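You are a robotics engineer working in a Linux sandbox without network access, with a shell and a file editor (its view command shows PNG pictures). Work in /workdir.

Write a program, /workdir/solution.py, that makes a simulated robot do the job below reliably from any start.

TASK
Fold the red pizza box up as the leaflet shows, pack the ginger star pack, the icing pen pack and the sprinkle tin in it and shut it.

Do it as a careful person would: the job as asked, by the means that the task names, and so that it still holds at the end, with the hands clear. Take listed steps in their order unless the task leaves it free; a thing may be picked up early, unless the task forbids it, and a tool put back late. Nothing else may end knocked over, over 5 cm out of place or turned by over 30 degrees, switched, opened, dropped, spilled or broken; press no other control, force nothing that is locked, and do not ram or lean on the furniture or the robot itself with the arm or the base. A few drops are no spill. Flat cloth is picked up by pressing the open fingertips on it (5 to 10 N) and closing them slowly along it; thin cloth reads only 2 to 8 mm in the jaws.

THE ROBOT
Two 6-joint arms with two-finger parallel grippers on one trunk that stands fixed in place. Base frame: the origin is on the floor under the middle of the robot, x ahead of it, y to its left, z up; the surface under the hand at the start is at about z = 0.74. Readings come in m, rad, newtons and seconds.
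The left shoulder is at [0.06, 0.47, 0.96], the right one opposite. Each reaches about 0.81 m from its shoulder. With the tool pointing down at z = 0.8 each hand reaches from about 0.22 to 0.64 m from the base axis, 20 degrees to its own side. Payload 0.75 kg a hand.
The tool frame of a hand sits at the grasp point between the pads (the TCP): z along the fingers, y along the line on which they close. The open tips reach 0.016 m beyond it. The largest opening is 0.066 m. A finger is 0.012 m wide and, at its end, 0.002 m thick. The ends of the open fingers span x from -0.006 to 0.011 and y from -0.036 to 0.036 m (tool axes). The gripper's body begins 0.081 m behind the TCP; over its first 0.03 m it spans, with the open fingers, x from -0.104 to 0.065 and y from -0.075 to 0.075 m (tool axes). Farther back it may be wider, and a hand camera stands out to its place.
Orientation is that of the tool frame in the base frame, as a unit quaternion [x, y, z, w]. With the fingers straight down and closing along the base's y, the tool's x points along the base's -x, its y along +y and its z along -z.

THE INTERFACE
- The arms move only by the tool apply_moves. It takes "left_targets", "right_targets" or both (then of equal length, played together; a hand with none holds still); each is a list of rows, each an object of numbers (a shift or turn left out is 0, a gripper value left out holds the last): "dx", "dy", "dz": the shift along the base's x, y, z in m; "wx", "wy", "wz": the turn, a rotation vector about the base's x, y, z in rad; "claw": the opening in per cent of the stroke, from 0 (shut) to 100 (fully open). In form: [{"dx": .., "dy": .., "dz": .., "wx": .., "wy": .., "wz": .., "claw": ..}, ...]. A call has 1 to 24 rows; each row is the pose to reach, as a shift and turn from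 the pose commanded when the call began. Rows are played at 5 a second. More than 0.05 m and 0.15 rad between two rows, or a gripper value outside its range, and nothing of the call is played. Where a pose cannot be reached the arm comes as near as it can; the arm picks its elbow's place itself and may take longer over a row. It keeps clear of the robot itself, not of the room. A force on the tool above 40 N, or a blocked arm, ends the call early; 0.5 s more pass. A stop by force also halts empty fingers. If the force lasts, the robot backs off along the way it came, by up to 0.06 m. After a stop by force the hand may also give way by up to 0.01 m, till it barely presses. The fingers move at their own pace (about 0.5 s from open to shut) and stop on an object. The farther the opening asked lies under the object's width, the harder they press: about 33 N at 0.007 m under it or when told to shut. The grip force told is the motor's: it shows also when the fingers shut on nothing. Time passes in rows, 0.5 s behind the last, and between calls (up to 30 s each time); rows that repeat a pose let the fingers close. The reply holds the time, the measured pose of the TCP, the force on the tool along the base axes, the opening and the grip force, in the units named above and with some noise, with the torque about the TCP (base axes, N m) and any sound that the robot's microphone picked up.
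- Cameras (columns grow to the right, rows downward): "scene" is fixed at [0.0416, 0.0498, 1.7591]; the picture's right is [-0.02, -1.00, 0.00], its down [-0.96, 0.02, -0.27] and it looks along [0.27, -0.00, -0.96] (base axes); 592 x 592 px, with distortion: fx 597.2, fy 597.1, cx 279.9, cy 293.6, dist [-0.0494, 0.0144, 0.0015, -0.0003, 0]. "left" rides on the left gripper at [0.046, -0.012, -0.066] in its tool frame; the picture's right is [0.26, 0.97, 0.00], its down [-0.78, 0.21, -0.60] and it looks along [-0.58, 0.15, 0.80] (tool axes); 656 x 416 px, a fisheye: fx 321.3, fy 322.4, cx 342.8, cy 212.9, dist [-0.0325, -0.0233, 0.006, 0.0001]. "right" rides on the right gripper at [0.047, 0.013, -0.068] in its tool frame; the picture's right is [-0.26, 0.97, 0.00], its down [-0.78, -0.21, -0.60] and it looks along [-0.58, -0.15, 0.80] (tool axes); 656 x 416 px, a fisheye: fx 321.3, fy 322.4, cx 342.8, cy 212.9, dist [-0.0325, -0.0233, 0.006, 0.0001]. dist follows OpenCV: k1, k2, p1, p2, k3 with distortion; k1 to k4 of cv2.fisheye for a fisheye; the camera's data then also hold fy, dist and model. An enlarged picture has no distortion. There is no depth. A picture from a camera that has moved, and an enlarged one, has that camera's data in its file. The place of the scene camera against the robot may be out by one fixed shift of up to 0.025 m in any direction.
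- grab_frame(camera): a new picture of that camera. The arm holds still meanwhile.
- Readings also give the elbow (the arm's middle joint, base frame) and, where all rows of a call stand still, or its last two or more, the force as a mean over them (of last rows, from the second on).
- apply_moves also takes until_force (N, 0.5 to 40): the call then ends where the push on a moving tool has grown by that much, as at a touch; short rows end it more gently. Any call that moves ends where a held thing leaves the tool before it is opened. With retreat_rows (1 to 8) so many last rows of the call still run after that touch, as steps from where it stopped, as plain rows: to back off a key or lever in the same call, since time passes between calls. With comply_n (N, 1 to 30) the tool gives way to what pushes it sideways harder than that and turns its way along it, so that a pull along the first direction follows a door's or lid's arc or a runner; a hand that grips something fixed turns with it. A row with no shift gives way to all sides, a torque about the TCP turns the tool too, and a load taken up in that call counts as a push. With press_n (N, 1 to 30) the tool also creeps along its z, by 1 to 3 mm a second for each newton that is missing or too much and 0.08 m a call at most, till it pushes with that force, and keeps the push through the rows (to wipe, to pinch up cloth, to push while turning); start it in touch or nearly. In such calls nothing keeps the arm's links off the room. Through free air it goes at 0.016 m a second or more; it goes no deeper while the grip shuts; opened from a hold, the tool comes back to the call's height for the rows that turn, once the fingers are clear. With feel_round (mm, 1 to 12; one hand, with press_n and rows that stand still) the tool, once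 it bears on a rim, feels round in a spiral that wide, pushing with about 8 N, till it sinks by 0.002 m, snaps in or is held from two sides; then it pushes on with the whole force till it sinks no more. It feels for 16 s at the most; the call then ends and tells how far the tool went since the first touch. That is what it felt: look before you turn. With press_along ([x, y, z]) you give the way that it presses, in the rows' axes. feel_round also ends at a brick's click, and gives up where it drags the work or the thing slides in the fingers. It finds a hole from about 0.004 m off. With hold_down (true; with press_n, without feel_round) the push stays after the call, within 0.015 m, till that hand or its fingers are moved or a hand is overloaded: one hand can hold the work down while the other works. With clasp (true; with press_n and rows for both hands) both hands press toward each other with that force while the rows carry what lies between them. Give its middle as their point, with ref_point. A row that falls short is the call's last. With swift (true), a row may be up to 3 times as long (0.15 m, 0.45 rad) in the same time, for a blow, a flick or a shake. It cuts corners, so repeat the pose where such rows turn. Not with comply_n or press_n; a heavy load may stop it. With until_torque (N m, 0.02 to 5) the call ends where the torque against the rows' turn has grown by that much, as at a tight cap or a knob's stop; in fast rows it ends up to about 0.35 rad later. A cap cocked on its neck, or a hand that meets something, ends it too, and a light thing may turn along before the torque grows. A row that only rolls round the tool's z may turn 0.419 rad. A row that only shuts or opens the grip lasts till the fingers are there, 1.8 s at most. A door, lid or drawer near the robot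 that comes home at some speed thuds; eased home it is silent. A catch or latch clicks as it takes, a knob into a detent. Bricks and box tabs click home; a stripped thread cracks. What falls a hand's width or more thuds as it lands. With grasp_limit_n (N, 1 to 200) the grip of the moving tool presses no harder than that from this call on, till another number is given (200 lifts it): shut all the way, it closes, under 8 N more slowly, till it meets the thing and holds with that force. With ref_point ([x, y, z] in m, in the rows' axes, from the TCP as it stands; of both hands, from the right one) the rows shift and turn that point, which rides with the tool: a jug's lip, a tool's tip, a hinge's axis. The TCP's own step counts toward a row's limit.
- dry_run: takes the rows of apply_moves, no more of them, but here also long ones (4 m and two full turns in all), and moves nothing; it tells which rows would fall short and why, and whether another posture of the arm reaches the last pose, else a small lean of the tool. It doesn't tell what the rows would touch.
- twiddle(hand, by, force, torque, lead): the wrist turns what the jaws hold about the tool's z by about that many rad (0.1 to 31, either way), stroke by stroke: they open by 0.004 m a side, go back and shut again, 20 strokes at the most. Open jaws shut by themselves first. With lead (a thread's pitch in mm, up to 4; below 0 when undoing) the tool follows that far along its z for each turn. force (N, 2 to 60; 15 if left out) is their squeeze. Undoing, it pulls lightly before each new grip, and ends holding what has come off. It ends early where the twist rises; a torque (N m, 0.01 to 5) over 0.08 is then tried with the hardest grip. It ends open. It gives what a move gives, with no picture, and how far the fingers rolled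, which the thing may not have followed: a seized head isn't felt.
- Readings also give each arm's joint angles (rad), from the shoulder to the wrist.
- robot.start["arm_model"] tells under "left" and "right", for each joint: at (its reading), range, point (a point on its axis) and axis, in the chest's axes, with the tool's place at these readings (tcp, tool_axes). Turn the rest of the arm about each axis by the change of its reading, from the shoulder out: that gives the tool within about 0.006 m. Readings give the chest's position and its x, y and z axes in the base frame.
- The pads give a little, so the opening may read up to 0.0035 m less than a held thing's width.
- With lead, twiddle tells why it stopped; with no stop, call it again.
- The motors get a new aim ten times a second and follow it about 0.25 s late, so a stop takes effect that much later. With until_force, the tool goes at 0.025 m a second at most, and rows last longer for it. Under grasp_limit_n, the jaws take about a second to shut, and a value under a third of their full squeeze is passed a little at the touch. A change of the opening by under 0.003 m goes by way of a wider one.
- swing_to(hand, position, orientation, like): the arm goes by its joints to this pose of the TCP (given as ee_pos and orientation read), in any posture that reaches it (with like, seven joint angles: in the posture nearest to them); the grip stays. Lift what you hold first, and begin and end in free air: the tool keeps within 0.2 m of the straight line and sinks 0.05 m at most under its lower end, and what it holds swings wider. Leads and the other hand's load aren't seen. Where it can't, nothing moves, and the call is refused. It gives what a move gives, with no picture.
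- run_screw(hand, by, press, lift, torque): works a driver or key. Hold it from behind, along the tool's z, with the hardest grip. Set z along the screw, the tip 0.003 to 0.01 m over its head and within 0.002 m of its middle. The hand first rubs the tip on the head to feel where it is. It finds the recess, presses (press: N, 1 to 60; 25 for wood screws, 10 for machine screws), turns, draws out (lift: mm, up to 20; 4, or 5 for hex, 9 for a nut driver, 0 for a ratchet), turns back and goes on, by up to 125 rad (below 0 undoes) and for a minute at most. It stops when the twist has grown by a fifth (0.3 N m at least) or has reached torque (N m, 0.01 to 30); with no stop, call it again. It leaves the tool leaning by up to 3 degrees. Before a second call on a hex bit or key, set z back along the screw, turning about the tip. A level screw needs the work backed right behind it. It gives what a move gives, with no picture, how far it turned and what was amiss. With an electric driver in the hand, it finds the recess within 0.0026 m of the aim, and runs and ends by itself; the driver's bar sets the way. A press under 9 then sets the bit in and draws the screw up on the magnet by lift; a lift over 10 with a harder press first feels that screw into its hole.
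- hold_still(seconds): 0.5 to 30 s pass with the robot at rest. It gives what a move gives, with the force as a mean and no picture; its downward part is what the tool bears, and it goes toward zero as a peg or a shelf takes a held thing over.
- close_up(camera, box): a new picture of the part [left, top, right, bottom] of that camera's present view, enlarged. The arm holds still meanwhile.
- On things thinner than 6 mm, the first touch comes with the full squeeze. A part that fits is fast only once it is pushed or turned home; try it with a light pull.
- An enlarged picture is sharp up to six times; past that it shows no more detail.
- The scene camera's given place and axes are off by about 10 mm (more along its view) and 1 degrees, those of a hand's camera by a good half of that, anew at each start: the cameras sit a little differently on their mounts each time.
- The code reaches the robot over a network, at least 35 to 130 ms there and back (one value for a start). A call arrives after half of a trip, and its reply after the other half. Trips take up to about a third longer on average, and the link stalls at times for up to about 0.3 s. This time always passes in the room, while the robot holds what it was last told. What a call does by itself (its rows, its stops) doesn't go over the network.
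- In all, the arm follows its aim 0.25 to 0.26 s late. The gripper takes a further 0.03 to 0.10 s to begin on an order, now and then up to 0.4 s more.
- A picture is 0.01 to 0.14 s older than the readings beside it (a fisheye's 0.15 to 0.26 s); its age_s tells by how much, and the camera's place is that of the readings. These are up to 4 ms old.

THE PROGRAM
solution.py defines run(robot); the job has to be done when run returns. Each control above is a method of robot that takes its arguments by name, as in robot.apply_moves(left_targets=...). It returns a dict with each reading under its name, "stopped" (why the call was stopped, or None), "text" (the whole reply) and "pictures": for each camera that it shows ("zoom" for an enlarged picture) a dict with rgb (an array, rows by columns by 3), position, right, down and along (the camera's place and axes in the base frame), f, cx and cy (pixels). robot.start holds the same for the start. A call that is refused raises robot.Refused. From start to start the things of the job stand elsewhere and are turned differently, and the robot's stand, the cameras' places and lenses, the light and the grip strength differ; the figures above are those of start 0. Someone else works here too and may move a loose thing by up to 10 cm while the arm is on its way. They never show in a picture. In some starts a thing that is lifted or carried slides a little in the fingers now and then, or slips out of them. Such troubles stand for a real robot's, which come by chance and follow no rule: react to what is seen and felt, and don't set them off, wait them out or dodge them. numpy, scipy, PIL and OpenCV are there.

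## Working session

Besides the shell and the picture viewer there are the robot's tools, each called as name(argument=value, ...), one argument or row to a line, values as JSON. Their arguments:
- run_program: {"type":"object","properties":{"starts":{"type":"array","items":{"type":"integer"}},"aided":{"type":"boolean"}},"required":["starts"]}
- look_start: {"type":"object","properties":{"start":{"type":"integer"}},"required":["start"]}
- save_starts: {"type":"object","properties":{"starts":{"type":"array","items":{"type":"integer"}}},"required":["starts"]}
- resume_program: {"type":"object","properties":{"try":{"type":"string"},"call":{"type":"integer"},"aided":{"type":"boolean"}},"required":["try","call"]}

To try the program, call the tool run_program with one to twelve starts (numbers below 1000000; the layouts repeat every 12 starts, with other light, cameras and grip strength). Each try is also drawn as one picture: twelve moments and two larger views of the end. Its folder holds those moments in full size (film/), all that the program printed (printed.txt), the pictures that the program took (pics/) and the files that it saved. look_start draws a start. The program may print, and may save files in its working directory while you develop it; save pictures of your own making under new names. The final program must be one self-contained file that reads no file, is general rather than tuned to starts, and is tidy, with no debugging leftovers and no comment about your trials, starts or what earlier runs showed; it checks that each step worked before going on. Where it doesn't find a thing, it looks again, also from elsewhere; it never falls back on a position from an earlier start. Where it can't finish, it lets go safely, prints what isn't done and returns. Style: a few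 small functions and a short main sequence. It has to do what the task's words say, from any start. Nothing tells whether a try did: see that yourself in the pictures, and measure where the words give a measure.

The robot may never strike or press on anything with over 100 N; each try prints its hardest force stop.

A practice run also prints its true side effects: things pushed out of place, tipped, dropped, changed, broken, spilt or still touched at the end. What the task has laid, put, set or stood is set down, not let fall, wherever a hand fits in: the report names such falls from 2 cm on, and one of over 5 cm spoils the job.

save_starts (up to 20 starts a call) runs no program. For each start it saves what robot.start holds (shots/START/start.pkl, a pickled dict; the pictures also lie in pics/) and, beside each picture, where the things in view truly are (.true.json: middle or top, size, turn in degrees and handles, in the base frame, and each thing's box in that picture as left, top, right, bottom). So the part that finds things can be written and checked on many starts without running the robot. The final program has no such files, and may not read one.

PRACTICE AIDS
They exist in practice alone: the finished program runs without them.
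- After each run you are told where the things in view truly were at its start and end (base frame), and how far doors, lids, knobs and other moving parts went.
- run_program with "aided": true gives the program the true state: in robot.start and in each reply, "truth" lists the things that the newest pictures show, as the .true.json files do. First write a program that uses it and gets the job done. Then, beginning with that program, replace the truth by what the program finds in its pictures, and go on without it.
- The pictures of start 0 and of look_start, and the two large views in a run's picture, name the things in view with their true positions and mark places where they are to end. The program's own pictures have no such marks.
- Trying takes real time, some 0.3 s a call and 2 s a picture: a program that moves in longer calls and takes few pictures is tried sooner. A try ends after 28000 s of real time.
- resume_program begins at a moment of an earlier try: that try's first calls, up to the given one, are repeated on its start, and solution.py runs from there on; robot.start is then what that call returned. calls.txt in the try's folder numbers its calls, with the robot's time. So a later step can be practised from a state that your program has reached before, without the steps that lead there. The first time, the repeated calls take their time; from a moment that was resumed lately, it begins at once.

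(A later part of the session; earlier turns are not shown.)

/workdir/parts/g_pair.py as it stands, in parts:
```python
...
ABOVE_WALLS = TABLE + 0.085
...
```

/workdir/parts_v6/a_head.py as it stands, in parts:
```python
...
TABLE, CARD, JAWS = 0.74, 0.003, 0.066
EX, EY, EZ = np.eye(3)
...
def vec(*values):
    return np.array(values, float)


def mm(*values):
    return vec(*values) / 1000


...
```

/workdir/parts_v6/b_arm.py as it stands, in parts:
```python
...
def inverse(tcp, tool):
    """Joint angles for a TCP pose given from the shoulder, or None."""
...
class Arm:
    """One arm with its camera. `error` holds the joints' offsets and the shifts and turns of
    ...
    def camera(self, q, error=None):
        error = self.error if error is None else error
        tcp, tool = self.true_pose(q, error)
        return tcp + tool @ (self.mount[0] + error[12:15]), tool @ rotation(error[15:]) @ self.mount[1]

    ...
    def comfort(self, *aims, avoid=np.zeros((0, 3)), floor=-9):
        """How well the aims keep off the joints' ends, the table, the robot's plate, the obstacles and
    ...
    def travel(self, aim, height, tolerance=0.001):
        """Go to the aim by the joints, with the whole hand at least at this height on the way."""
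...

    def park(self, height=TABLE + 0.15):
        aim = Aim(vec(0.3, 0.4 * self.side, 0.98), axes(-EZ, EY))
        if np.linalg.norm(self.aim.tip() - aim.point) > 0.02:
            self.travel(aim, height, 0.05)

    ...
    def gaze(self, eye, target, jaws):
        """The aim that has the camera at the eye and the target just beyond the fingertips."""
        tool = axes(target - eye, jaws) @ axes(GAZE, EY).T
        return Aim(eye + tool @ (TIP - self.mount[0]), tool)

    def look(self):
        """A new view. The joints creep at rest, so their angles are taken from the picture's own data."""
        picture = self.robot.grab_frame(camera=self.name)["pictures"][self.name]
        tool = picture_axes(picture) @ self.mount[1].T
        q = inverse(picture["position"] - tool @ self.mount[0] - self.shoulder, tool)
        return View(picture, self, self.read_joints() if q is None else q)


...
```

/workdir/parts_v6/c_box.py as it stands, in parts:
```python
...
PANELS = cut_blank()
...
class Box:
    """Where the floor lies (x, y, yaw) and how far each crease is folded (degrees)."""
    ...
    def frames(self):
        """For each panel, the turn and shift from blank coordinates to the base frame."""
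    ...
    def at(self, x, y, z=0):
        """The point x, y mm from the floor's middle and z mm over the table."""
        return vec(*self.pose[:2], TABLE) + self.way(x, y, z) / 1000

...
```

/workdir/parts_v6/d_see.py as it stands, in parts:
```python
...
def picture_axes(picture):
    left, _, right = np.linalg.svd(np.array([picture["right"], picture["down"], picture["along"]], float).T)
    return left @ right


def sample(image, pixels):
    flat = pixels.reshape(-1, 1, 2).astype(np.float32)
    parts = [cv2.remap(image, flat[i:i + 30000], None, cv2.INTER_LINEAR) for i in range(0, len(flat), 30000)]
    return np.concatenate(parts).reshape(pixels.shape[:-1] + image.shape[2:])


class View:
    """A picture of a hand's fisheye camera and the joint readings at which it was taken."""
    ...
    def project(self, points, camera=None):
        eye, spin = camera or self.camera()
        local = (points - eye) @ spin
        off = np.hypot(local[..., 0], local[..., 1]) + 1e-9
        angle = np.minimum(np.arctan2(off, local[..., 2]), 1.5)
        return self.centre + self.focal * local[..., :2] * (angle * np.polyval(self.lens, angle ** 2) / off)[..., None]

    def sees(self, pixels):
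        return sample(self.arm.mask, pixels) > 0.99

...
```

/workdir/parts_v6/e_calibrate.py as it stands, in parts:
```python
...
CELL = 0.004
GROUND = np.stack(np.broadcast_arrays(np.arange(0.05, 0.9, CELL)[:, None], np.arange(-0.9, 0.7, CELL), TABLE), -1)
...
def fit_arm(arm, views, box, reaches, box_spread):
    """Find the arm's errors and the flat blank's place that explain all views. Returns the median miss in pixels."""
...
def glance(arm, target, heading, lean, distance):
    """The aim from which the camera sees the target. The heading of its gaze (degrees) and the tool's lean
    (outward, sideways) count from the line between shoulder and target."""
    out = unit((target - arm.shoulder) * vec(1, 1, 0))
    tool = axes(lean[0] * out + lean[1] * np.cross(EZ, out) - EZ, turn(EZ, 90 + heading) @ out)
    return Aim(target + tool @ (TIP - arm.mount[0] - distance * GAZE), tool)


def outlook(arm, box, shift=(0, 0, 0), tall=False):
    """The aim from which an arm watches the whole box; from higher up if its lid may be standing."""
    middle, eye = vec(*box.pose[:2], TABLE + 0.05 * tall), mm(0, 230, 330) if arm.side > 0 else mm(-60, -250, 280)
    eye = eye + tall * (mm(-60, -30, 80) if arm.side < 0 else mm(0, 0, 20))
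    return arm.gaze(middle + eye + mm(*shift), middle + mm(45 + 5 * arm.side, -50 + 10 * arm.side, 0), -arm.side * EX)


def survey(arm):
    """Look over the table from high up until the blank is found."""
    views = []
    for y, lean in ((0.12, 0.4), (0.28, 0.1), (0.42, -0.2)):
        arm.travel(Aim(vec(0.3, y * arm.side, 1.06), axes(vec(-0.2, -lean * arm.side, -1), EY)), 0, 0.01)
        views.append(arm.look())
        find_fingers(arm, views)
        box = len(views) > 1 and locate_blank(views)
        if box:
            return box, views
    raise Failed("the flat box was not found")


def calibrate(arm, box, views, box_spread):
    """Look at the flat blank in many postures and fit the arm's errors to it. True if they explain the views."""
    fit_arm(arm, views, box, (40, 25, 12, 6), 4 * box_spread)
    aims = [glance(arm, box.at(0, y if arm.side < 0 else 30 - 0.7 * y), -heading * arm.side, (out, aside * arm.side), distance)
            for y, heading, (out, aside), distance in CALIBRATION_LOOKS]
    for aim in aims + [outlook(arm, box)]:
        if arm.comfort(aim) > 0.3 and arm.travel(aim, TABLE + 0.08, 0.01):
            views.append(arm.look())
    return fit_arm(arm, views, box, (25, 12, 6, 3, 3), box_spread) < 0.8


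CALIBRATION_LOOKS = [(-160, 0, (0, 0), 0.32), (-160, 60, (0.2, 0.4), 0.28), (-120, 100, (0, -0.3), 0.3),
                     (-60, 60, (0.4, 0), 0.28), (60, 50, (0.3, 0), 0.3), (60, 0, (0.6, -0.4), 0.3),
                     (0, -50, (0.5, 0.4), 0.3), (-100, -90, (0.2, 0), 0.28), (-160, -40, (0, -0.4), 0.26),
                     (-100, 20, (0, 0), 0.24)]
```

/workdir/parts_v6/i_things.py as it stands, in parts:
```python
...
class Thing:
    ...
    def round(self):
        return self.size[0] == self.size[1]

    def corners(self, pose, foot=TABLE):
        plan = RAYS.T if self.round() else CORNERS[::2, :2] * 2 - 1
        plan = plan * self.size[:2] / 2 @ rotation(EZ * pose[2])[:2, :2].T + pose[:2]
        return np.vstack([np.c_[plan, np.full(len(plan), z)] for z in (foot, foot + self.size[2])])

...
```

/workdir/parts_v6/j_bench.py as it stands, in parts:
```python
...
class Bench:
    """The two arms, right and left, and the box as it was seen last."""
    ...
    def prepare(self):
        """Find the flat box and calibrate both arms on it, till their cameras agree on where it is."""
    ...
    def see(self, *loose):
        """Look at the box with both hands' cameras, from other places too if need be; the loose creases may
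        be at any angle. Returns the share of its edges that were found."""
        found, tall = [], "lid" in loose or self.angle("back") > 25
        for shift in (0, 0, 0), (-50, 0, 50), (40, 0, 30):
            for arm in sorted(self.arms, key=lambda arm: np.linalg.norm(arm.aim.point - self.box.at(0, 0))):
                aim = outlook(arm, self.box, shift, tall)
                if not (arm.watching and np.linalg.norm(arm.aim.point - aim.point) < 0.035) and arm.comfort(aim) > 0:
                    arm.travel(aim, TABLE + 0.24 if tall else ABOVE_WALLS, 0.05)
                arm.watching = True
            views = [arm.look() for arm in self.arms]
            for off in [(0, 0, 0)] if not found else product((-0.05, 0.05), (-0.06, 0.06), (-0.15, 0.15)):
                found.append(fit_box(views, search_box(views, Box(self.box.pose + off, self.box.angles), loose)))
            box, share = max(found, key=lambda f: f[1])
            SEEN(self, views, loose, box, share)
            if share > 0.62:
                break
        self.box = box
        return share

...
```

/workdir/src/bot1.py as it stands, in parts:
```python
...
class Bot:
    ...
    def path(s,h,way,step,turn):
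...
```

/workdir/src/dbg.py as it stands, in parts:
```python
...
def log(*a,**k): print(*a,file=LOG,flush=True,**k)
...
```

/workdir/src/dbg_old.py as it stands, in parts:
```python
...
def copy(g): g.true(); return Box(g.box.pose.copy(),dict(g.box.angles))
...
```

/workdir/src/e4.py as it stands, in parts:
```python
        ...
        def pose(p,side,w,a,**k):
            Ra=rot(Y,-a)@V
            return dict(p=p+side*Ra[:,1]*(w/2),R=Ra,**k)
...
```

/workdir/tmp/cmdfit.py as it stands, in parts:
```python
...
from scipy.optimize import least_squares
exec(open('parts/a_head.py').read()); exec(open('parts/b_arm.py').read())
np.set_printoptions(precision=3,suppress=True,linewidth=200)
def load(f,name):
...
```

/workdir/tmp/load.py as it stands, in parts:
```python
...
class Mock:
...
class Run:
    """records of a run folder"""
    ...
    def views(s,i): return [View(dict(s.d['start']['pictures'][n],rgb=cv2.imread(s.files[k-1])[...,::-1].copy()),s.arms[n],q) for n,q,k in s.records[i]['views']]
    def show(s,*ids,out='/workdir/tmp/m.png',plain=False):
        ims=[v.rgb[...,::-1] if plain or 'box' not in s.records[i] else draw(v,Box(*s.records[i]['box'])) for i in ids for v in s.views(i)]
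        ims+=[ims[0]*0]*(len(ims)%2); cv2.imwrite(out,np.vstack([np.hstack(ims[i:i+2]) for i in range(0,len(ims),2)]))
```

```bash
cd /workdir; cp -r parts parts_v7; python3 - <<'E'
import re
p='parts/e_calibrate.py'; s=open(p).read()
old=s[s.index("    aims = [glance(arm, box.at(0, y if"):s.index("    return fit_arm(arm, views, box, (25, 12, 6, 3, 3)")]
new='''    for y, heading, (out, aside), distance in CALIBRATION_LOOKS:
        target = box.at(0, y if arm.side < 0 else 30 - 0.7 * y)
        aims = (glance(arm, target, -heading * arm.side, (out + 0.2 * more, aside * arm.side), distance + 0.03 * more)
                for more in range(6))
        if arm.visit(aims, TABLE + 0.08, 0.01):
            views.append(arm.look())
    if arm.visit(outlooks(arm, box), TABLE + 0.08, 0.01):
        views.append(arm.look())
'''
s=s.replace(old,new)
old=s[s.index("def outlook("):s.index("def survey(")]
new='''def outlooks(arm, box, shift=(0, 0, 0), tall=False):
    """The aims from which an arm watches the whole box, ever nearer to its shoulder; from higher up if the lid may be standing."""
    middle, eye = vec(*box.pose[:2], TABLE + 0.05 * tall), mm(0, 230, 330) if arm.side > 0 else mm(-60, -250, 280)
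    eye = middle + eye + mm(*shift) + tall * (mm(-60, -30, 80) if arm.side < 0 else mm(0, 0, 20))
    target = middle + mm(45 + 5 * arm.side, -50 + 10 * arm.side, 0)
    return [arm.gaze(eye + (arm.shoulder - eye) * nearer, target, -arm.side * EX) for nearer in (0, 0.1, 0.2, 0.3)]


'''
s=s.replace(old,new); open(p,'w').write(s)
p='parts/b_arm.py'; s=open(p).read()
s=s.replace('''    def park(self''','''    def visit(self, aims, height, tolerance):
        """Travel to the first of the aims that is in easy reach."""
        aim = next((aim for aim in aims if self.comfort(aim) > 0.3), None)
        return aim is not None and self.travel(aim, height, tolerance)

    def park(self''')
open(p,'w').write(s)
p='parts/j_bench.py'; s=open(p).read()
old=s[s.index("                aim = outlook(arm, self.box, shift, tall)"):s.index("                arm.watching = True")]
new='''                aims = outlooks(arm, self.box, shift, tall)
                if not (arm.watching and min(np.linalg.norm(arm.aim.point - aim.point) for aim in aims) < 0.035):
                    arm.visit(aims, TABLE + 0.24 if tall else ABOVE_WALLS, 0.05)
'''
s=s.replace(old,new); open(p,'w').write(s)
E
cat > tmp/look8.py <<'E'
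import sys; sys.path.insert(0,'/workdir/tmp')
from load import *
m=Mock(8); R,L=Arm(m,'right'),Arm(m,'left'); R.other,L.other=L,R
u,n=vec(.731,.682,0),vec(.682,-.731,0)
LEAF=np.array([vec(.534,-.526,TABLE)+u*a+n*(-.097+.193*t)+EZ*.265*t for a in np.linspace(-.21,.21,22) for t in np.linspace(0,1,16)])
box=Box(vec(.422,-.311,np.radians(-50)))
for arm in R,L:
  for y, heading, (out, aside), distance in CALIBRATION_LOOKS:
    target = box.at(0, y if arm.side < 0 else 30 - 0.7 * y)
    for more in range(6):
        a=glance(arm, target, -heading * arm.side, (out + 0.2 * more, aside * arm.side), distance + 0.03 * more)
        if arm.comfort(a)>.3: print(arm.name,more,a.point.round(2),'leaf %.3f'%a.distance(LEAF)); break
for b in [box,Box(vec(.35,-.29,-.87)),Box(vec(.405,-.125,0)),Box(vec(.395,-.04,0)),Box(vec(.4,.06,0)),Box(vec(.465,-.005,0))]:
  for tall in 0,1:
    print(b.pose,tall,[[['%.1f'%arm.comfort(a) for a in outlooks(arm,b,sh,tall)][:3] for sh in((0,0,0),(-50,0,50),(40,0,30))] for arm in(R,L)].__repr__().replace("'",""))
E
python3 tmp/look8.py
```

```text
right 0 [ 0.22 -0.45  0.95] leaf 0.150
right 0 [ 0.25 -0.43  0.92] leaf 0.168
right 0 [ 0.39 -0.5   0.9 ] leaf 0.051
right 0 [ 0.32 -0.44  0.89] leaf 0.106
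right 0 [ 0.41 -0.37  0.91] leaf 0.101
right 0 [ 0.36 -0.41  0.85] leaf 0.084
right 0 [ 0.26 -0.27  0.86] leaf 0.197
right 0 [ 0.28 -0.32  0.91] leaf 0.160
right 0 [ 0.25 -0.45  0.89] leaf 0.085
right 0 [ 0.31 -0.42  0.88] leaf 0.118
left 2 [ 0.43 -0.05  0.95] leaf 0.297
left 3 [ 0.44 -0.05  0.93] leaf 0.292
left 5 [0.57 0.04 0.96] leaf 0.378
left 2 [ 0.46 -0.07  0.89] leaf 0.270
left 2 [ 0.41 -0.11  0.91] leaf 0.263
left 1 [ 0.4  -0.11  0.84] leaf 0.216
left 2 [ 0.24 -0.15  0.85] leaf 0.314
left 3 [ 0.32 -0.16  0.93] leaf 0.300
left 3 [ 0.44 -0.05  0.91] leaf 0.275
left 3 [ 0.44 -0.07  0.89] leaf 0.263
[ 0.422  -0.311  -0.8727] 0 [[[1.2, 1.2, 1.2], [1.2, 1.2, 1.2], [1.2, 1.2, 1.2]], [[1.2, 0.9, 0.5], [1.0, 0.3, 0.4], [0.5, 1.2, 1.2]]]
[ 0.422  -0.311  -0.8727] 1 [[[0.9, 1.1, 1.2], [0.4, 0.5, 0.6], [0.7, 1.0, 1.2]], [[1.2, 1.0, 1.0], [1.2, 0.7, 0.3], [-9.0, 1.2, 1.2]]]
[ 0.35 -0.29 -0.87] 0 [[[1.2, 1.2, 0.9], [1.2, 1.1, 0.8], [1.2, 1.2, 1.2]], [[0.8, 0.8, -0.0], [0.5, 0.0, -0.4], [1.2, 1.1, 1.2]]]
[ 0.35 -0.29 -0.87] 1 [[[0.5, 0.6, 0.7], [-0.2, -0.1, 0.0], [0.5, 0.6, 0.7]], [[1.2, 0.7, 0.8], [1.2, 0.3, 0.1], [1.2, 1.2, 1.1]]]
[ 0.405 -0.125  0.   ] 0 [[[1.2, 0.7, 0.3], [0.9, 0.5, 0.1], [1.2, 1.2, 0.9]], [[1.2, 1.2, 1.2], [1.2, 1.1, 1.2], [1.2, 1.2, 1.2]]]
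[ 0.405 -0.125  0.   ] 1 [[[1.2, 1.1, 0.7], [1.2, 1.2, 0.9], [1.2, 1.2, 1.2]], [[1.2, 1.2, 1.2], [1.2, 1.2, 1.1], [1.2, 1.2, 1.2]]]
[ 0.395 -0.04   0.   ] 0 [[[1.1, 0.6, 0.2], [0.8, 0.4, -0.0], [1.2, 1.2, 0.8]], [[1.2, 1.2, 1.2], [1.2, 1.2, 1.0], [1.2, 1.2, 1.2]]]
[ 0.395 -0.04   0.   ] 1 [[[1.2, 0.9, 0.4], [1.2, 0.9, 0.5], [1.2, 1.2, 1.0]], [[1.2, 1.2, 1.2], [1.2, 1.2, 1.2], [1.2, 1.2, 1.2]]]
[0.4  0.06 0.  ] 0 [[[1.2, 1.0, 0.5], [0.6, 0.7, 0.3], [1.2, 1.2, 1.0]], [[1.2, 1.2, 1.0], [1.2, 1.2, 0.8], [1.2, 1.2, 1.2]]]
[0.4  0.06 0.  ] 1 [[[1.2, 1.1, 0.6], [1.2, 1.0, 0.7], [1.2, 1.2, 1.1]], [[1.2, 1.2, 1.2], [1.2, 1.2, 1.2], [1.2, 1.2, 1.2]]]
[ 0.465 -0.005  0.   ] 0 [[[1.2, 1.2, 0.8], [1.2, 1.1, 0.5], [1.2, 1.2, 1.2]], [[1.2, 1.2, 1.2], [1.2, 1.2, 1.2], [1.2, 1.2, 1.2]]]
[ 0.465 -0.005  0.   ] 1 [[[1.2, 1.2, 0.8], [1.2, 1.2, 0.9], [1.2, 1.2, 1.2]], [[1.2, 1.2, 1.2], [1.2, 1.2, 1.2], [1.2, 1.2, 1.2]]]
```

```bash
cd /workdir; python3 - <<'E'
p='parts/e_calibrate.py'; s=open(p).read()
o=open('parts_v7/e_calibrate.py').read()
s=s.replace(s[s.index("def outlooks("):s.index("def survey(")],o[o.index("def outlook("):o.index("def survey(")])
s=s.replace("arm.visit(outlooks(arm, box),","arm.visit([outlook(arm, box)],"); open(p,'w').write(s)
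p='parts/j_bench.py'; s=open(p).read()
s=s.replace('''                aims = outlooks(arm, self.box, shift, tall)
                if not (arm.watching and min(np.linalg.norm(arm.aim.point - aim.point) for aim in aims) < 0.035):
                    arm.visit(aims,''','''                aim = outlook(arm, self.box, shift, tall)
                if not (arm.watching and np.linalg.norm(arm.aim.point - aim.point) < 0.035):
                    arm.visit([aim],''')
open(p,'w').write(s)
E
cat > src/e54.py <<'E'
def run(robot):
    b=Bench(robot); b.prepare()
E
./mk.sh src/e54.py; ls runs/053_start73/pics | head -12; cat runs/053_start73/pics/$(ls runs/053_start73/pics | grep json | sed -n 8p) | head -c 900
```

```text
000_left.json
000_left.png
000_right.json
000_right.png
000_scene.json
000_scene.png
006_right.json
006_right.png
009_right.json
009_right.png
013_right.json
013_right.png
{"position": [0.5653, -0.2756, 0.9694], "right": [-0.8372, -0.542, 0.0731], "down": [-0.29, 0.5533, 0.7809], "along": [-0.4637, 0.6325, -0.6204], "f": 321.3, "cx": 342.8, "cy": 212.9, "fy": 322.4, "dist": [-0.0325, -0.0233, 0.006, 0.0001], "model": "fisheye", "age_s": 0.21}
```

run_program(
  starts=[8,20,32,44],
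  aided=true,
)

```text
start 8: the program ran to its end; ended at 171 s after 92 calls; force stops 0; side effects: none; picture: runs/054_start8/film.png
truly, at the start (base frame, m): red pizza box middle [0.422, -0.311, 0.741], turned 130.0 degrees; ginger star pack middle [0.634, -0.083, 0.753], turned 172.0 degrees; red pizza box inside top [0.421, -0.312, 0.743], turned 130.0 degrees; icing pen pack middle [0.435, -0.067, 0.75], turned 125.0 degrees; sprinkle tin middle [0.508, -0.017, 0.753], turned 161.0 degrees; leaflet middle [0.534, -0.526, 0.873], turned -137.0 degrees; red pizza box left side middle [0.491, -0.394, 0.741], turned to -0.0 degrees (shut 90.0, open 0.0); red pizza box left back ear middle [0.404, -0.466, 0.741], turned to 0.0 degrees (shut 90.0, open 0.0); red pizza box back wall middle [0.335, -0.383, 0.741], turned to -0.0 degrees (shut 90.0, open 0.0); red pizza box right front ear middle [0.44, -0.156, 0.741], turned to -0.0 degrees (shut 90.0, open 0.0); red pizza box left front ear middle [0.578, -0.322, 0.741], turned to -0.0 degrees (shut 90.0, open 0.0); red pizza box front wall middle [0.509, -0.239, 0.741], turned to -0.0 degrees (shut 90.0, open 0.0); red pizza box left lid wing middle [0.311, -0.53, 0.741], turned to 0.0 degrees (shut 90.0, open 0.0); red pizza box right side middle [0.353, -0.228, 0.741], turned to -0.0 degrees (shut 90.0, open 0.0); red pizza box lid middle [0.252, -0.452, 0.741], turned to 0.0 degrees (shut 90.0, open 0.0); red pizza box right back ear middle [0.266, -0.3, 0.741], turned to 0.0 degrees (shut 90.0, open 0.0)
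truly, at the end (base frame, m): red pizza box middle [0.422, -0.311, 0.741], turned 130.0 degrees; ginger star pack middle [0.634, -0.083, 0.753], turned 172.0 degrees; red pizza box inside top [0.421, -0.312, 0.743], turned 130.0 degrees; icing pen pack middle [0.435, -0.067, 0.75], turned 125.0 degrees; sprinkle tin middle [0.508, -0.017, 0.753], turned 161.0 degrees; leaflet middle [0.534, -0.526, 0.873], turned -137.0 degrees; red pizza box left lid wing middle [0.311, -0.53, 0.741], turned to 0.0 degrees (shut 90.0, open 0.0); red pizza box left back ear middle [0.404, -0.466, 0.741], turned to 0.0 degrees (shut 90.0, open 0.0); red pizza box lid middle [0.252, -0.452, 0.741], turned to 0.0 degrees (shut 90.0, open 0.0); red pizza box back wall middle [0.335, -0.383, 0.741], turned to -0.0 degrees (shut 90.0, open 0.0); red pizza box right front ear middle [0.44, -0.156, 0.741], turned to -0.0 degrees (shut 90.0, open 0.0); red pizza box left side middle [0.491, -0.394, 0.741], turned to -0.0 degrees (shut 90.0, open 0.0); red pizza box lid flap middle [0.172, -0.518, 0.741], turned to 0.0 degrees (shut 90.0, open 0.0); red pizza box right side middle [0.353, -0.228, 0.741], turned to -0.0 degrees (shut 90.0, open 0.0); red pizza box front wall middle [0.509, -0.239, 0.741], turned to -0.0 degrees (shut 90.0, open 0.0); red pizza box wall top middle [0.532, -0.22, 0.741], turned to -0.0 degrees (shut 90.0, open 0.0)
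truly, parts that move: red pizza box left side turns from 90 (shut) to 0 (open) degrees: -0 at the start, -0 to -0 on the way, -0 at the end; red pizza box left back ear turns from 90 (shut) to 0 (open) degrees: 0 at the start, 0 to 0 on the way, 0 at the end; red pizza box back wall turns from 90 (shut) to 0 (open) degrees: -0 at the start, -0 to -0 on the way, -0 at the end; red pizza box right front ear turns from 90 (shut) to 0 (open) degrees: -0 at the start, -0 to -0 on the way, -0 at the end; red pizza box left front ear turns from 90 (shut) to 0 (open) degrees: -0 at the start, -0 to -0 on the way, 0 at the end; red pizza box front wall turns from 90 (shut) to 0 (open) degrees: -0 at the start, -0 to -0 on the way, -0 at the end; red pizza box left lid wing turns from 90 (shut) to 0 (open) degrees: 0 at the start, 0 to 0 on the way, 0 at the end; red pizza box right side turns from 90 (shut) to 0 (open) degrees: -0 at the start, -0 to -0 on the way, -0 at the end

start 20: the program ran to its end; ended at 174 s after 92 calls; force stops 0; side effects: none; picture: runs/054_start20/film.png
truly, at the start (base frame, m): red pizza box middle [0.422, -0.311, 0.741], turned 130.0 degrees; ginger star pack middle [0.634, -0.083, 0.753], turned 172.0 degrees; red pizza box inside top [0.421, -0.312, 0.743], turned 130.0 degrees; icing pen pack middle [0.435, -0.067, 0.75], turned 125.0 degrees; sprinkle tin middle [0.508, -0.017, 0.753], turned 161.0 degrees; red pizza box back wall middle [0.335, -0.383, 0.741], turned to -0.0 degrees (shut 90.0, open 0.0); red pizza box right back ear middle [0.266, -0.3, 0.741], turned to 0.0 degrees (shut 90.0, open 0.0); red pizza box right side middle [0.353, -0.228, 0.741], turned to -0.0 degrees (shut 90.0, open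 0.0); red pizza box left back ear middle [0.404, -0.466, 0.741], turned to 0.0 degrees (shut 90.0, open 0.0); red pizza box left side middle [0.491, -0.394, 0.741], turned to -0.0 degrees (shut 90.0, open 0.0); leaflet middle [0.534, -0.526, 0.873], turned -137.0 degrees; red pizza box lid middle [0.252, -0.452, 0.741], turned to 0.0 degrees (shut 90.0, open 0.0); red pizza box front wall middle [0.509, -0.239, 0.741], turned to -0.0 degrees (shut 90.0, open 0.0); red pizza box right lid wing middle [0.187, -0.379, 0.741], turned to 0.0 degrees (shut 90.0, open 0.0); red pizza box right front ear middle [0.44, -0.156, 0.741], turned to -0.0 degrees (shut 90.0, open 0.0); red pizza box wall top middle [0.532, -0.22, 0.741], turned to -0.0 degrees (shut 90.0, open 0.0)
truly, at the end (base frame, m): red pizza box middle [0.422, -0.311, 0.741], turned 130.0 degrees; ginger star pack middle [0.634, -0.083, 0.753], turned 172.0 degrees; red pizza box inside top [0.421, -0.312, 0.743], turned 130.0 degrees; icing pen pack middle [0.435, -0.067, 0.75], turned 125.0 degrees; sprinkle tin middle [0.508, -0.017, 0.753], turned 161.0 degrees; leaflet middle [0.534, -0.527, 0.873], turned -137.0 degrees; red pizza box left lid wing middle [0.311, -0.53, 0.741], turned to 0.0 degrees (shut 90.0, open 0.0); red pizza box left back ear middle [0.404, -0.466, 0.741], turned to 0.0 degrees (shut 90.0, open 0.0); red pizza box lid middle [0.252, -0.452, 0.741], turned to 0.0 degrees (shut 90.0, open 0.0); red pizza box back wall middle [0.335, -0.383, 0.741], turned to -0.0 degrees (shut 90.0, open 0.0); red pizza box right front ear middle [0.44, -0.156, 0.741], turned to -0.0 degrees (shut 90.0, open 0.0); red pizza box left side middle [0.491, -0.394, 0.741], turned to -0.0 degrees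 (shut 90.0, open 0.0); red pizza box lid flap middle [0.172, -0.518, 0.741], turned to 0.0 degrees (shut 90.0, open 0.0); red pizza box right side middle [0.353, -0.228, 0.741], turned to -0.0 degrees (shut 90.0, open 0.0); red pizza box front wall middle [0.509, -0.239, 0.741], turned to -0.0 degrees (shut 90.0, open 0.0); red pizza box wall top middle [0.532, -0.22, 0.741], turned to -0.0 degrees (shut 90.0, open 0.0)
truly, parts that move: red pizza box back wall turns from 90 (shut) to 0 (open) degrees: -0 at the start, -0 to -0 on the way, -0 at the end; red pizza box right back ear turns from 90 (shut) to 0 (open) degrees: 0 at the start, 0 to 0 on the way, 0 at the end; red pizza box right side turns from 90 (shut) to 0 (open) degrees: -0 at the start, -0 to -0 on the way, -0 at the end; red pizza box left back ear turns from 90 (shut) to 0 (open) degrees: 0 at the start, 0 to 0 on the way, 0 at the end; red pizza box left side turns from 90 (shut) to 0 (open) degrees: -0 at the start, -0 to -0 on the way, -0 at the end; red pizza box lid turns from 90 (shut) to 0 (open) degrees: 0 at the start, 0 to 0 on the way, 0 at the end; red pizza box front wall turns from 90 (shut) to 0 (open) degrees: -0 at the start, -0 to -0 on the way, -0 at the end; red pizza box right lid wing turns from 90 (shut) to 0 (open) degrees: 0 at the start, 0 to 0 on the way, 0 at the end

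start 32: the program ran to its end; ended at 171 s after 91 calls; force stops 0; side effects: none; picture: runs/054_start32/film.png
truly, at the start (base frame, m): red pizza box middle [0.422, -0.311, 0.741], turned 130.0 degrees; ginger star pack middle [0.634, -0.083, 0.753], turned 172.0 degrees; red pizza box inside top [0.421, -0.312, 0.743], turned 130.0 degrees; icing pen pack middle [0.435, -0.067, 0.75], turned 125.0 degrees; sprinkle tin middle [0.508, -0.017, 0.753], turned 161.0 degrees; leaflet middle [0.534, -0.526, 0.873], turned -137.0 degrees; red pizza box left side middle [0.491, -0.394, 0.741], turned to -0.0 degrees (shut 90.0, open 0.0); red pizza box back wall middle [0.335, -0.383, 0.741], turned to -0.0 degrees (shut 90.0, open 0.0); red pizza box right side middle [0.353, -0.228, 0.741], turned to -0.0 degrees (shut 90.0, open 0.0); red pizza box front wall middle [0.509, -0.239, 0.741], turned to -0.0 degrees (shut 90.0, open 0.0); red pizza box left back ear middle [0.404, -0.466, 0.741], turned to 0.0 degrees (shut 90.0, open 0.0); red pizza box wall top middle [0.532, -0.22, 0.741], turned to -0.0 degrees (shut 90.0, open 0.0); red pizza box left front ear middle [0.578, -0.322, 0.741], turned to -0.0 degrees (shut 90.0, open 0.0); red pizza box right back ear middle [0.266, -0.3, 0.741], turned to 0.0 degrees (shut 90.0, open 0.0); red pizza box right front ear middle [0.44, -0.156, 0.741], turned to -0.0 degrees (shut 90.0, open 0.0); red pizza box inner wall middle [0.555, -0.201, 0.741], turned to -0.0 degrees (shut 90.0, open 0.0)
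truly, at the end (base frame, m): red pizza box middle [0.422, -0.311, 0.741], turned 130.0 degrees; ginger star pack middle [0.634, -0.083, 0.753], turned 172.0 degrees; red pizza box inside top [0.421, -0.312, 0.743], turned 130.0 degrees; icing pen pack middle [0.435, -0.067, 0.75], turned 125.0 degrees; sprinkle tin middle [0.508, -0.017, 0.753], turned 161.0 degrees; leaflet middle [0.534, -0.527, 0.873], turned -137.0 degrees; red pizza box left lid wing middle [0.311, -0.53, 0.741], turned to 0.0 degrees (shut 90.0, open 0.0); red pizza box left back ear middle [0.404, -0.466, 0.742], turned to 0.0 degrees (shut 90.0, open 0.0); red pizza box lid middle [0.252, -0.452, 0.741], turned to -0.0 degrees (shut 90.0, open 0.0); red pizza box back wall middle [0.335, -0.383, 0.741], turned to -0.0 degrees (shut 90.0, open 0.0); red pizza box right front ear middle [0.44, -0.156, 0.741], turned to -0.0 degrees (shut 90.0, open 0.0); red pizza box left side middle [0.491, -0.394, 0.741], turned to 0.0 degrees (shut 90.0, open 0.0); red pizza box right side middle [0.353, -0.228, 0.741], turned to -0.0 degrees (shut 90.0, open 0.0); red pizza box lid flap middle [0.172, -0.518, 0.741], turned to 0.0 degrees (shut 90.0, open 0.0); red pizza box front wall middle [0.509, -0.239, 0.741], turned to -0.0 degrees (shut 90.0, open 0.0); red pizza box wall top middle [0.532, -0.22, 0.741], turned to -0.0 degrees (shut 90.0, open 0.0)
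truly, parts that move: red pizza box left side turns from 90 (shut) to 0 (open) degrees: -0 at the start, -0 to -0 on the way, 0 at the end; red pizza box back wall turns from 90 (shut) to 0 (open) degrees: -0 at the start, -0 to -0 on the way, -0 at the end; red pizza box right side turns from 90 (shut) to 0 (open) degrees: -0 at the start, -0 to -0 on the way, -0 at the end; red pizza box front wall turns from 90 (shut) to 0 (open) degrees: -0 at the start, -0 to -0 on the way, -0 at the end; red pizza box left back ear turns from 90 (shut) to 0 (open) degrees: 0 at the start, 0 to 0 on the way, 0 at the end; red pizza box wall top turns from 90 (shut) to 0 (open) degrees: -0 at the start, -0 to -0 on the way, -0 at the end; red pizza box left front ear turns from 90 (shut) to 0 (open) degrees: -0 at the start, -0 to -0 on the way, 0 at the end; red pizza box right back ear turns from 90 (shut) to 0 (open) degrees: 0 at the start, 0 to 0 on the way, 0 at the end

start 44: the program ran to its end; ended at 169 s after 91 calls; force stops 0; side effects: none; picture: runs/054_start44/film.png
truly, at the start (base frame, m): red pizza box middle [0.422, -0.311, 0.741], turned 130.0 degrees; ginger star pack middle [0.634, -0.083, 0.753], turned 172.0 degrees; red pizza box inside top [0.421, -0.312, 0.743], turned 130.0 degrees; icing pen pack middle [0.435, -0.067, 0.75], turned 125.0 degrees; sprinkle tin middle [0.508, -0.017, 0.753], turned 161.0 degrees; red pizza box back wall middle [0.335, -0.383, 0.741], turned to -0.0 degrees (shut 90.0, open 0.0); leaflet middle [0.534, -0.526, 0.873], turned -137.0 degrees; red pizza box left back ear middle [0.404, -0.466, 0.741], turned to 0.0 degrees (shut 90.0, open 0.0); red pizza box left side middle [0.491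, -0.394, 0.741], turned to -0.0 degrees (shut 90.0, open 0.0); red pizza box right back ear middle [0.266, -0.3, 0.741], turned to 0.0 degrees (shut 90.0, open 0.0); red pizza box right side middle [0.353, -0.228, 0.741], turned to -0.0 degrees (shut 90.0, open 0.0); red pizza box lid middle [0.252, -0.452, 0.741], turned to 0.0 degrees (shut 90.0, open 0.0); red pizza box front wall middle [0.509, -0.239, 0.741], turned to -0.0 degrees (shut 90.0, open 0.0); red pizza box left lid wing middle [0.311, -0.53, 0.741], turned to 0.0 degrees (shut 90.0, open 0.0); red pizza box left front ear middle [0.578, -0.322, 0.741], turned to -0.0 degrees (shut 90.0, open 0.0); red pizza box wall top middle [0.532, -0.22, 0.741], turned to -0.0 degrees (shut 90.0, open 0.0)
truly, at the end (base frame, m): red pizza box middle [0.422, -0.311, 0.741], turned 130.0 degrees; ginger star pack middle [0.634, -0.083, 0.753], turned 172.0 degrees; red pizza box inside top [0.421, -0.312, 0.743], turned 130.0 degrees; icing pen pack middle [0.435, -0.067, 0.75], turned 125.0 degrees; sprinkle tin middle [0.508, -0.017, 0.753], turned 161.0 degrees; leaflet middle [0.534, -0.528, 0.873], turned -137.0 degrees; red pizza box left lid wing middle [0.311, -0.53, 0.741], turned to 0.0 degrees (shut 90.0, open 0.0); red pizza box left back ear middle [0.404, -0.466, 0.741], turned to 0.0 degrees (shut 90.0, open 0.0); red pizza box lid middle [0.252, -0.452, 0.741], turned to 0.0 degrees (shut 90.0, open 0.0); red pizza box back wall middle [0.335, -0.383, 0.741], turned to -0.0 degrees (shut 90.0, open 0.0); red pizza box right front ear middle [0.44, -0.156, 0.741], turned to -0.0 degrees (shut 90.0, open 0.0); red pizza box left side middle [0.491, -0.394, 0.741], turned to -0.0 degrees (shut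 90.0, open 0.0); red pizza box lid flap middle [0.172, -0.518, 0.741], turned to 0.0 degrees (shut 90.0, open 0.0); red pizza box right side middle [0.353, -0.228, 0.741], turned to -0.0 degrees (shut 90.0, open 0.0); red pizza box front wall middle [0.509, -0.239, 0.741], turned to -0.0 degrees (shut 90.0, open 0.0); red pizza box wall top middle [0.532, -0.22, 0.741], turned to 0.0 degrees (shut 90.0, open 0.0)
truly, parts that move: red pizza box back wall turns from 90 (shut) to 0 (open) degrees: -0 at the start, -0 to -0 on the way, -0 at the end; red pizza box left back ear turns from 90 (shut) to 0 (open) degrees: 0 at the start, 0 to 0 on the way, 0 at the end; red pizza box left side turns from 90 (shut) to 0 (open) degrees: -0 at the start, -0 to -0 on the way, -0 at the end; red pizza box right back ear turns from 90 (shut) to 0 (open) degrees: 0 at the start, 0 to 0 on the way, 0 at the end; red pizza box right side turns from 90 (shut) to 0 (open) degrees: -0 at the start, -0 to -0 on the way, -0 at the end; red pizza box lid turns from 90 (shut) to 0 (open) degrees: 0 at the start, 0 to 0 on the way, 0 at the end; red pizza box front wall turns from 90 (shut) to 0 (open) degrees: -0 at the start, -0 to -0 on the way, -0 at the end; red pizza box left lid wing turns from 90 (shut) to 0 (open) degrees: 0 at the start, 0 to 0 on the way, 0 at the end
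```

```bash
cd /workdir; for n in 8 20 32 44; do cat runs/054_start$n/log.txt | cut -c1-200; done; cat >> tmp/load.py <<'E'
def calib_views(r):
    """views of the calibration of a run, and the box"""
    import json
    out=[]
    for f in r.files[:r.records[0]['views'][-1][2]]:
        j=json.load(open(f[:-3]+'json')); arm=r.arms[os.path.basename(f)[:-4].split('_')[1]]
        p={**j,'position':vec(*j['position']),'rgb':cv2.imread(f)[...,::-1].copy()}
        tool=picture_axes(p)@arm.mount[1].T; q=inverse(p['position']-tool@arm.mount[0]-arm.shoulder,tool)
        out.append(View(p,arm,q))
    return out,Box(r.records[0]['box'][0])
E
cat > tmp/wood.py <<'E'
import sys; sys.path.insert(0,'/workdir/tmp')
from load import *
def footprint(box):
    shape=np.zeros(GROUND.shape[:2],np.uint8)
    for panel,(spin,shift) in zip(PANELS.values(),box.frames().values()):
        cv2.fillPoly(shape,[np.round((panel.corners@spin.T+shift-GROUND[0,0])[:,1::-1]/CELL).astype(np.int32)],1)
    return shape
def maps(views,box):
    blank=footprint(box); ring=(cv2.dilate(blank,np.ones((13,13)))>cv2.dilate(blank,np.ones((5,5))))
    yes=np.zeros(blank.shape); n=yes.copy(); cols=[]
    for v in views:
        px=v.project(GROUND); seen=v.sees(px)&(np.linalg.norm(GROUND-v.camera()[0],axis=-1)<.6)
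        c=np.log(sample(cv2.GaussianBlur(v.rgb,(0,0),1.5).astype(np.float32),px)+10)
        if (ring&seen).sum()<50: continue
        d=c-np.median(c[ring&seen],0)
        wood=(d.mean(-1)>-.7)&(np.abs(d[...,0]-d[...,2])<.2)&(d[...,0]-d[...,1]<.2)
        yes+=wood&seen; n+=seen; cols.append(np.where(seen[...,None],np.exp(c)-10,np.nan))
    return yes,n,np.nan_to_num(np.nanmedian(cols,0)),blank
if __name__=='__main__':
    import warnings; warnings.simplefilter('ignore')
    ims=[]
    for name in sys.argv[1:]:
        views,box=calib_views(Run(name)); yes,n,col,blank=maps(views,box)
        m=np.where(n[...,None]>0,(yes/np.maximum(n,1))[...,None]*vec(255,255,255),vec(80,0,0)); m[blank>0]=(0,0,200)
        ims.append(np.vstack([col[::-1,::-1,::-1],m[::-1,::-1]]).astype(np.uint8))
    ims+=[ims[0]*0]*(-len(ims)%4); cv2.imwrite('/workdir/tmp/m.png',np.vstack([np.hstack(ims[i:i+4]) for i in range(0,len(ims),4)]))
E
python3 tmp/wood.py 054_start8 054_start20 054_start32 054_start44 053_start7{2,3,4,5,6,7,8,9}
```

```text
began 07:18:16
[ -2  -1  -9  56 -35  15   0  -1  -1   1   5  -1  -4  -2   9  -5 -12   1]
[ 20  -2  -1 -45  32  -4   1   4   4   2   5   7   7  -5  -3   2  -2   5]
 => #0 t171 q0.88 429 -304 -50  | T  | err  

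END t171 real172  true [-41. 309.] z13 yaw42 tilt0 true [-180.  166.] z10 yaw-5 tilt0 true [-172.  254.] z13 yaw31 tilt0
began 07:18:16
[ -3  -4  -9  57 -36  12   0  -1   0   4   8  -1   6  -1  -1 -11  -9   0]
[ 20  -8   4 -45  32  -2   3   5   4   3   6   7   8   0  -8  -5  -4   4]
 => #0 t174 q0.88 429 -304 -50  | T  | err  

END t174 real171  true [-41. 309.] z13 yaw42 tilt0 true [-180.  166.] z10 yaw-5 tilt0 true [-172.  254.] z13 yaw31 tilt0
began 07:18:14
[ -4   1 -12  56 -35  13   0  -1   0   3   5  -1  14  -3 -12  -4   2  13]
[ 18  -4   1 -45  33  -2   5   4   3   1   4   7  -1   0  -3 -12   7  -2]
 => #0 t171 q0.84 430 -304 -50  | T  | err  

END t171 real170  true [-41. 309.] z13 yaw42 tilt0 true [-180.  166.] z10 yaw-5 tilt0 true [-172.  254.] z13 yaw31 tilt0
began 07:18:15
[ -2  -2 -11  57 -35  11   0  -1   0   3   8  -1   2   0   7   1 -15   4]
[ 19  -7   4 -44  31  -6   2   5   6   4   8   7   3   2   3  -6   6   2]
 => #0 t169 q0.85 429 -304 -50  | T  | err  

END t169 real170  true [-41. 309.] z13 yaw42 tilt0 true [-180.  166.] z10 yaw-5 tilt0 true [-172.  254.] z13 yaw31 tilt0
```

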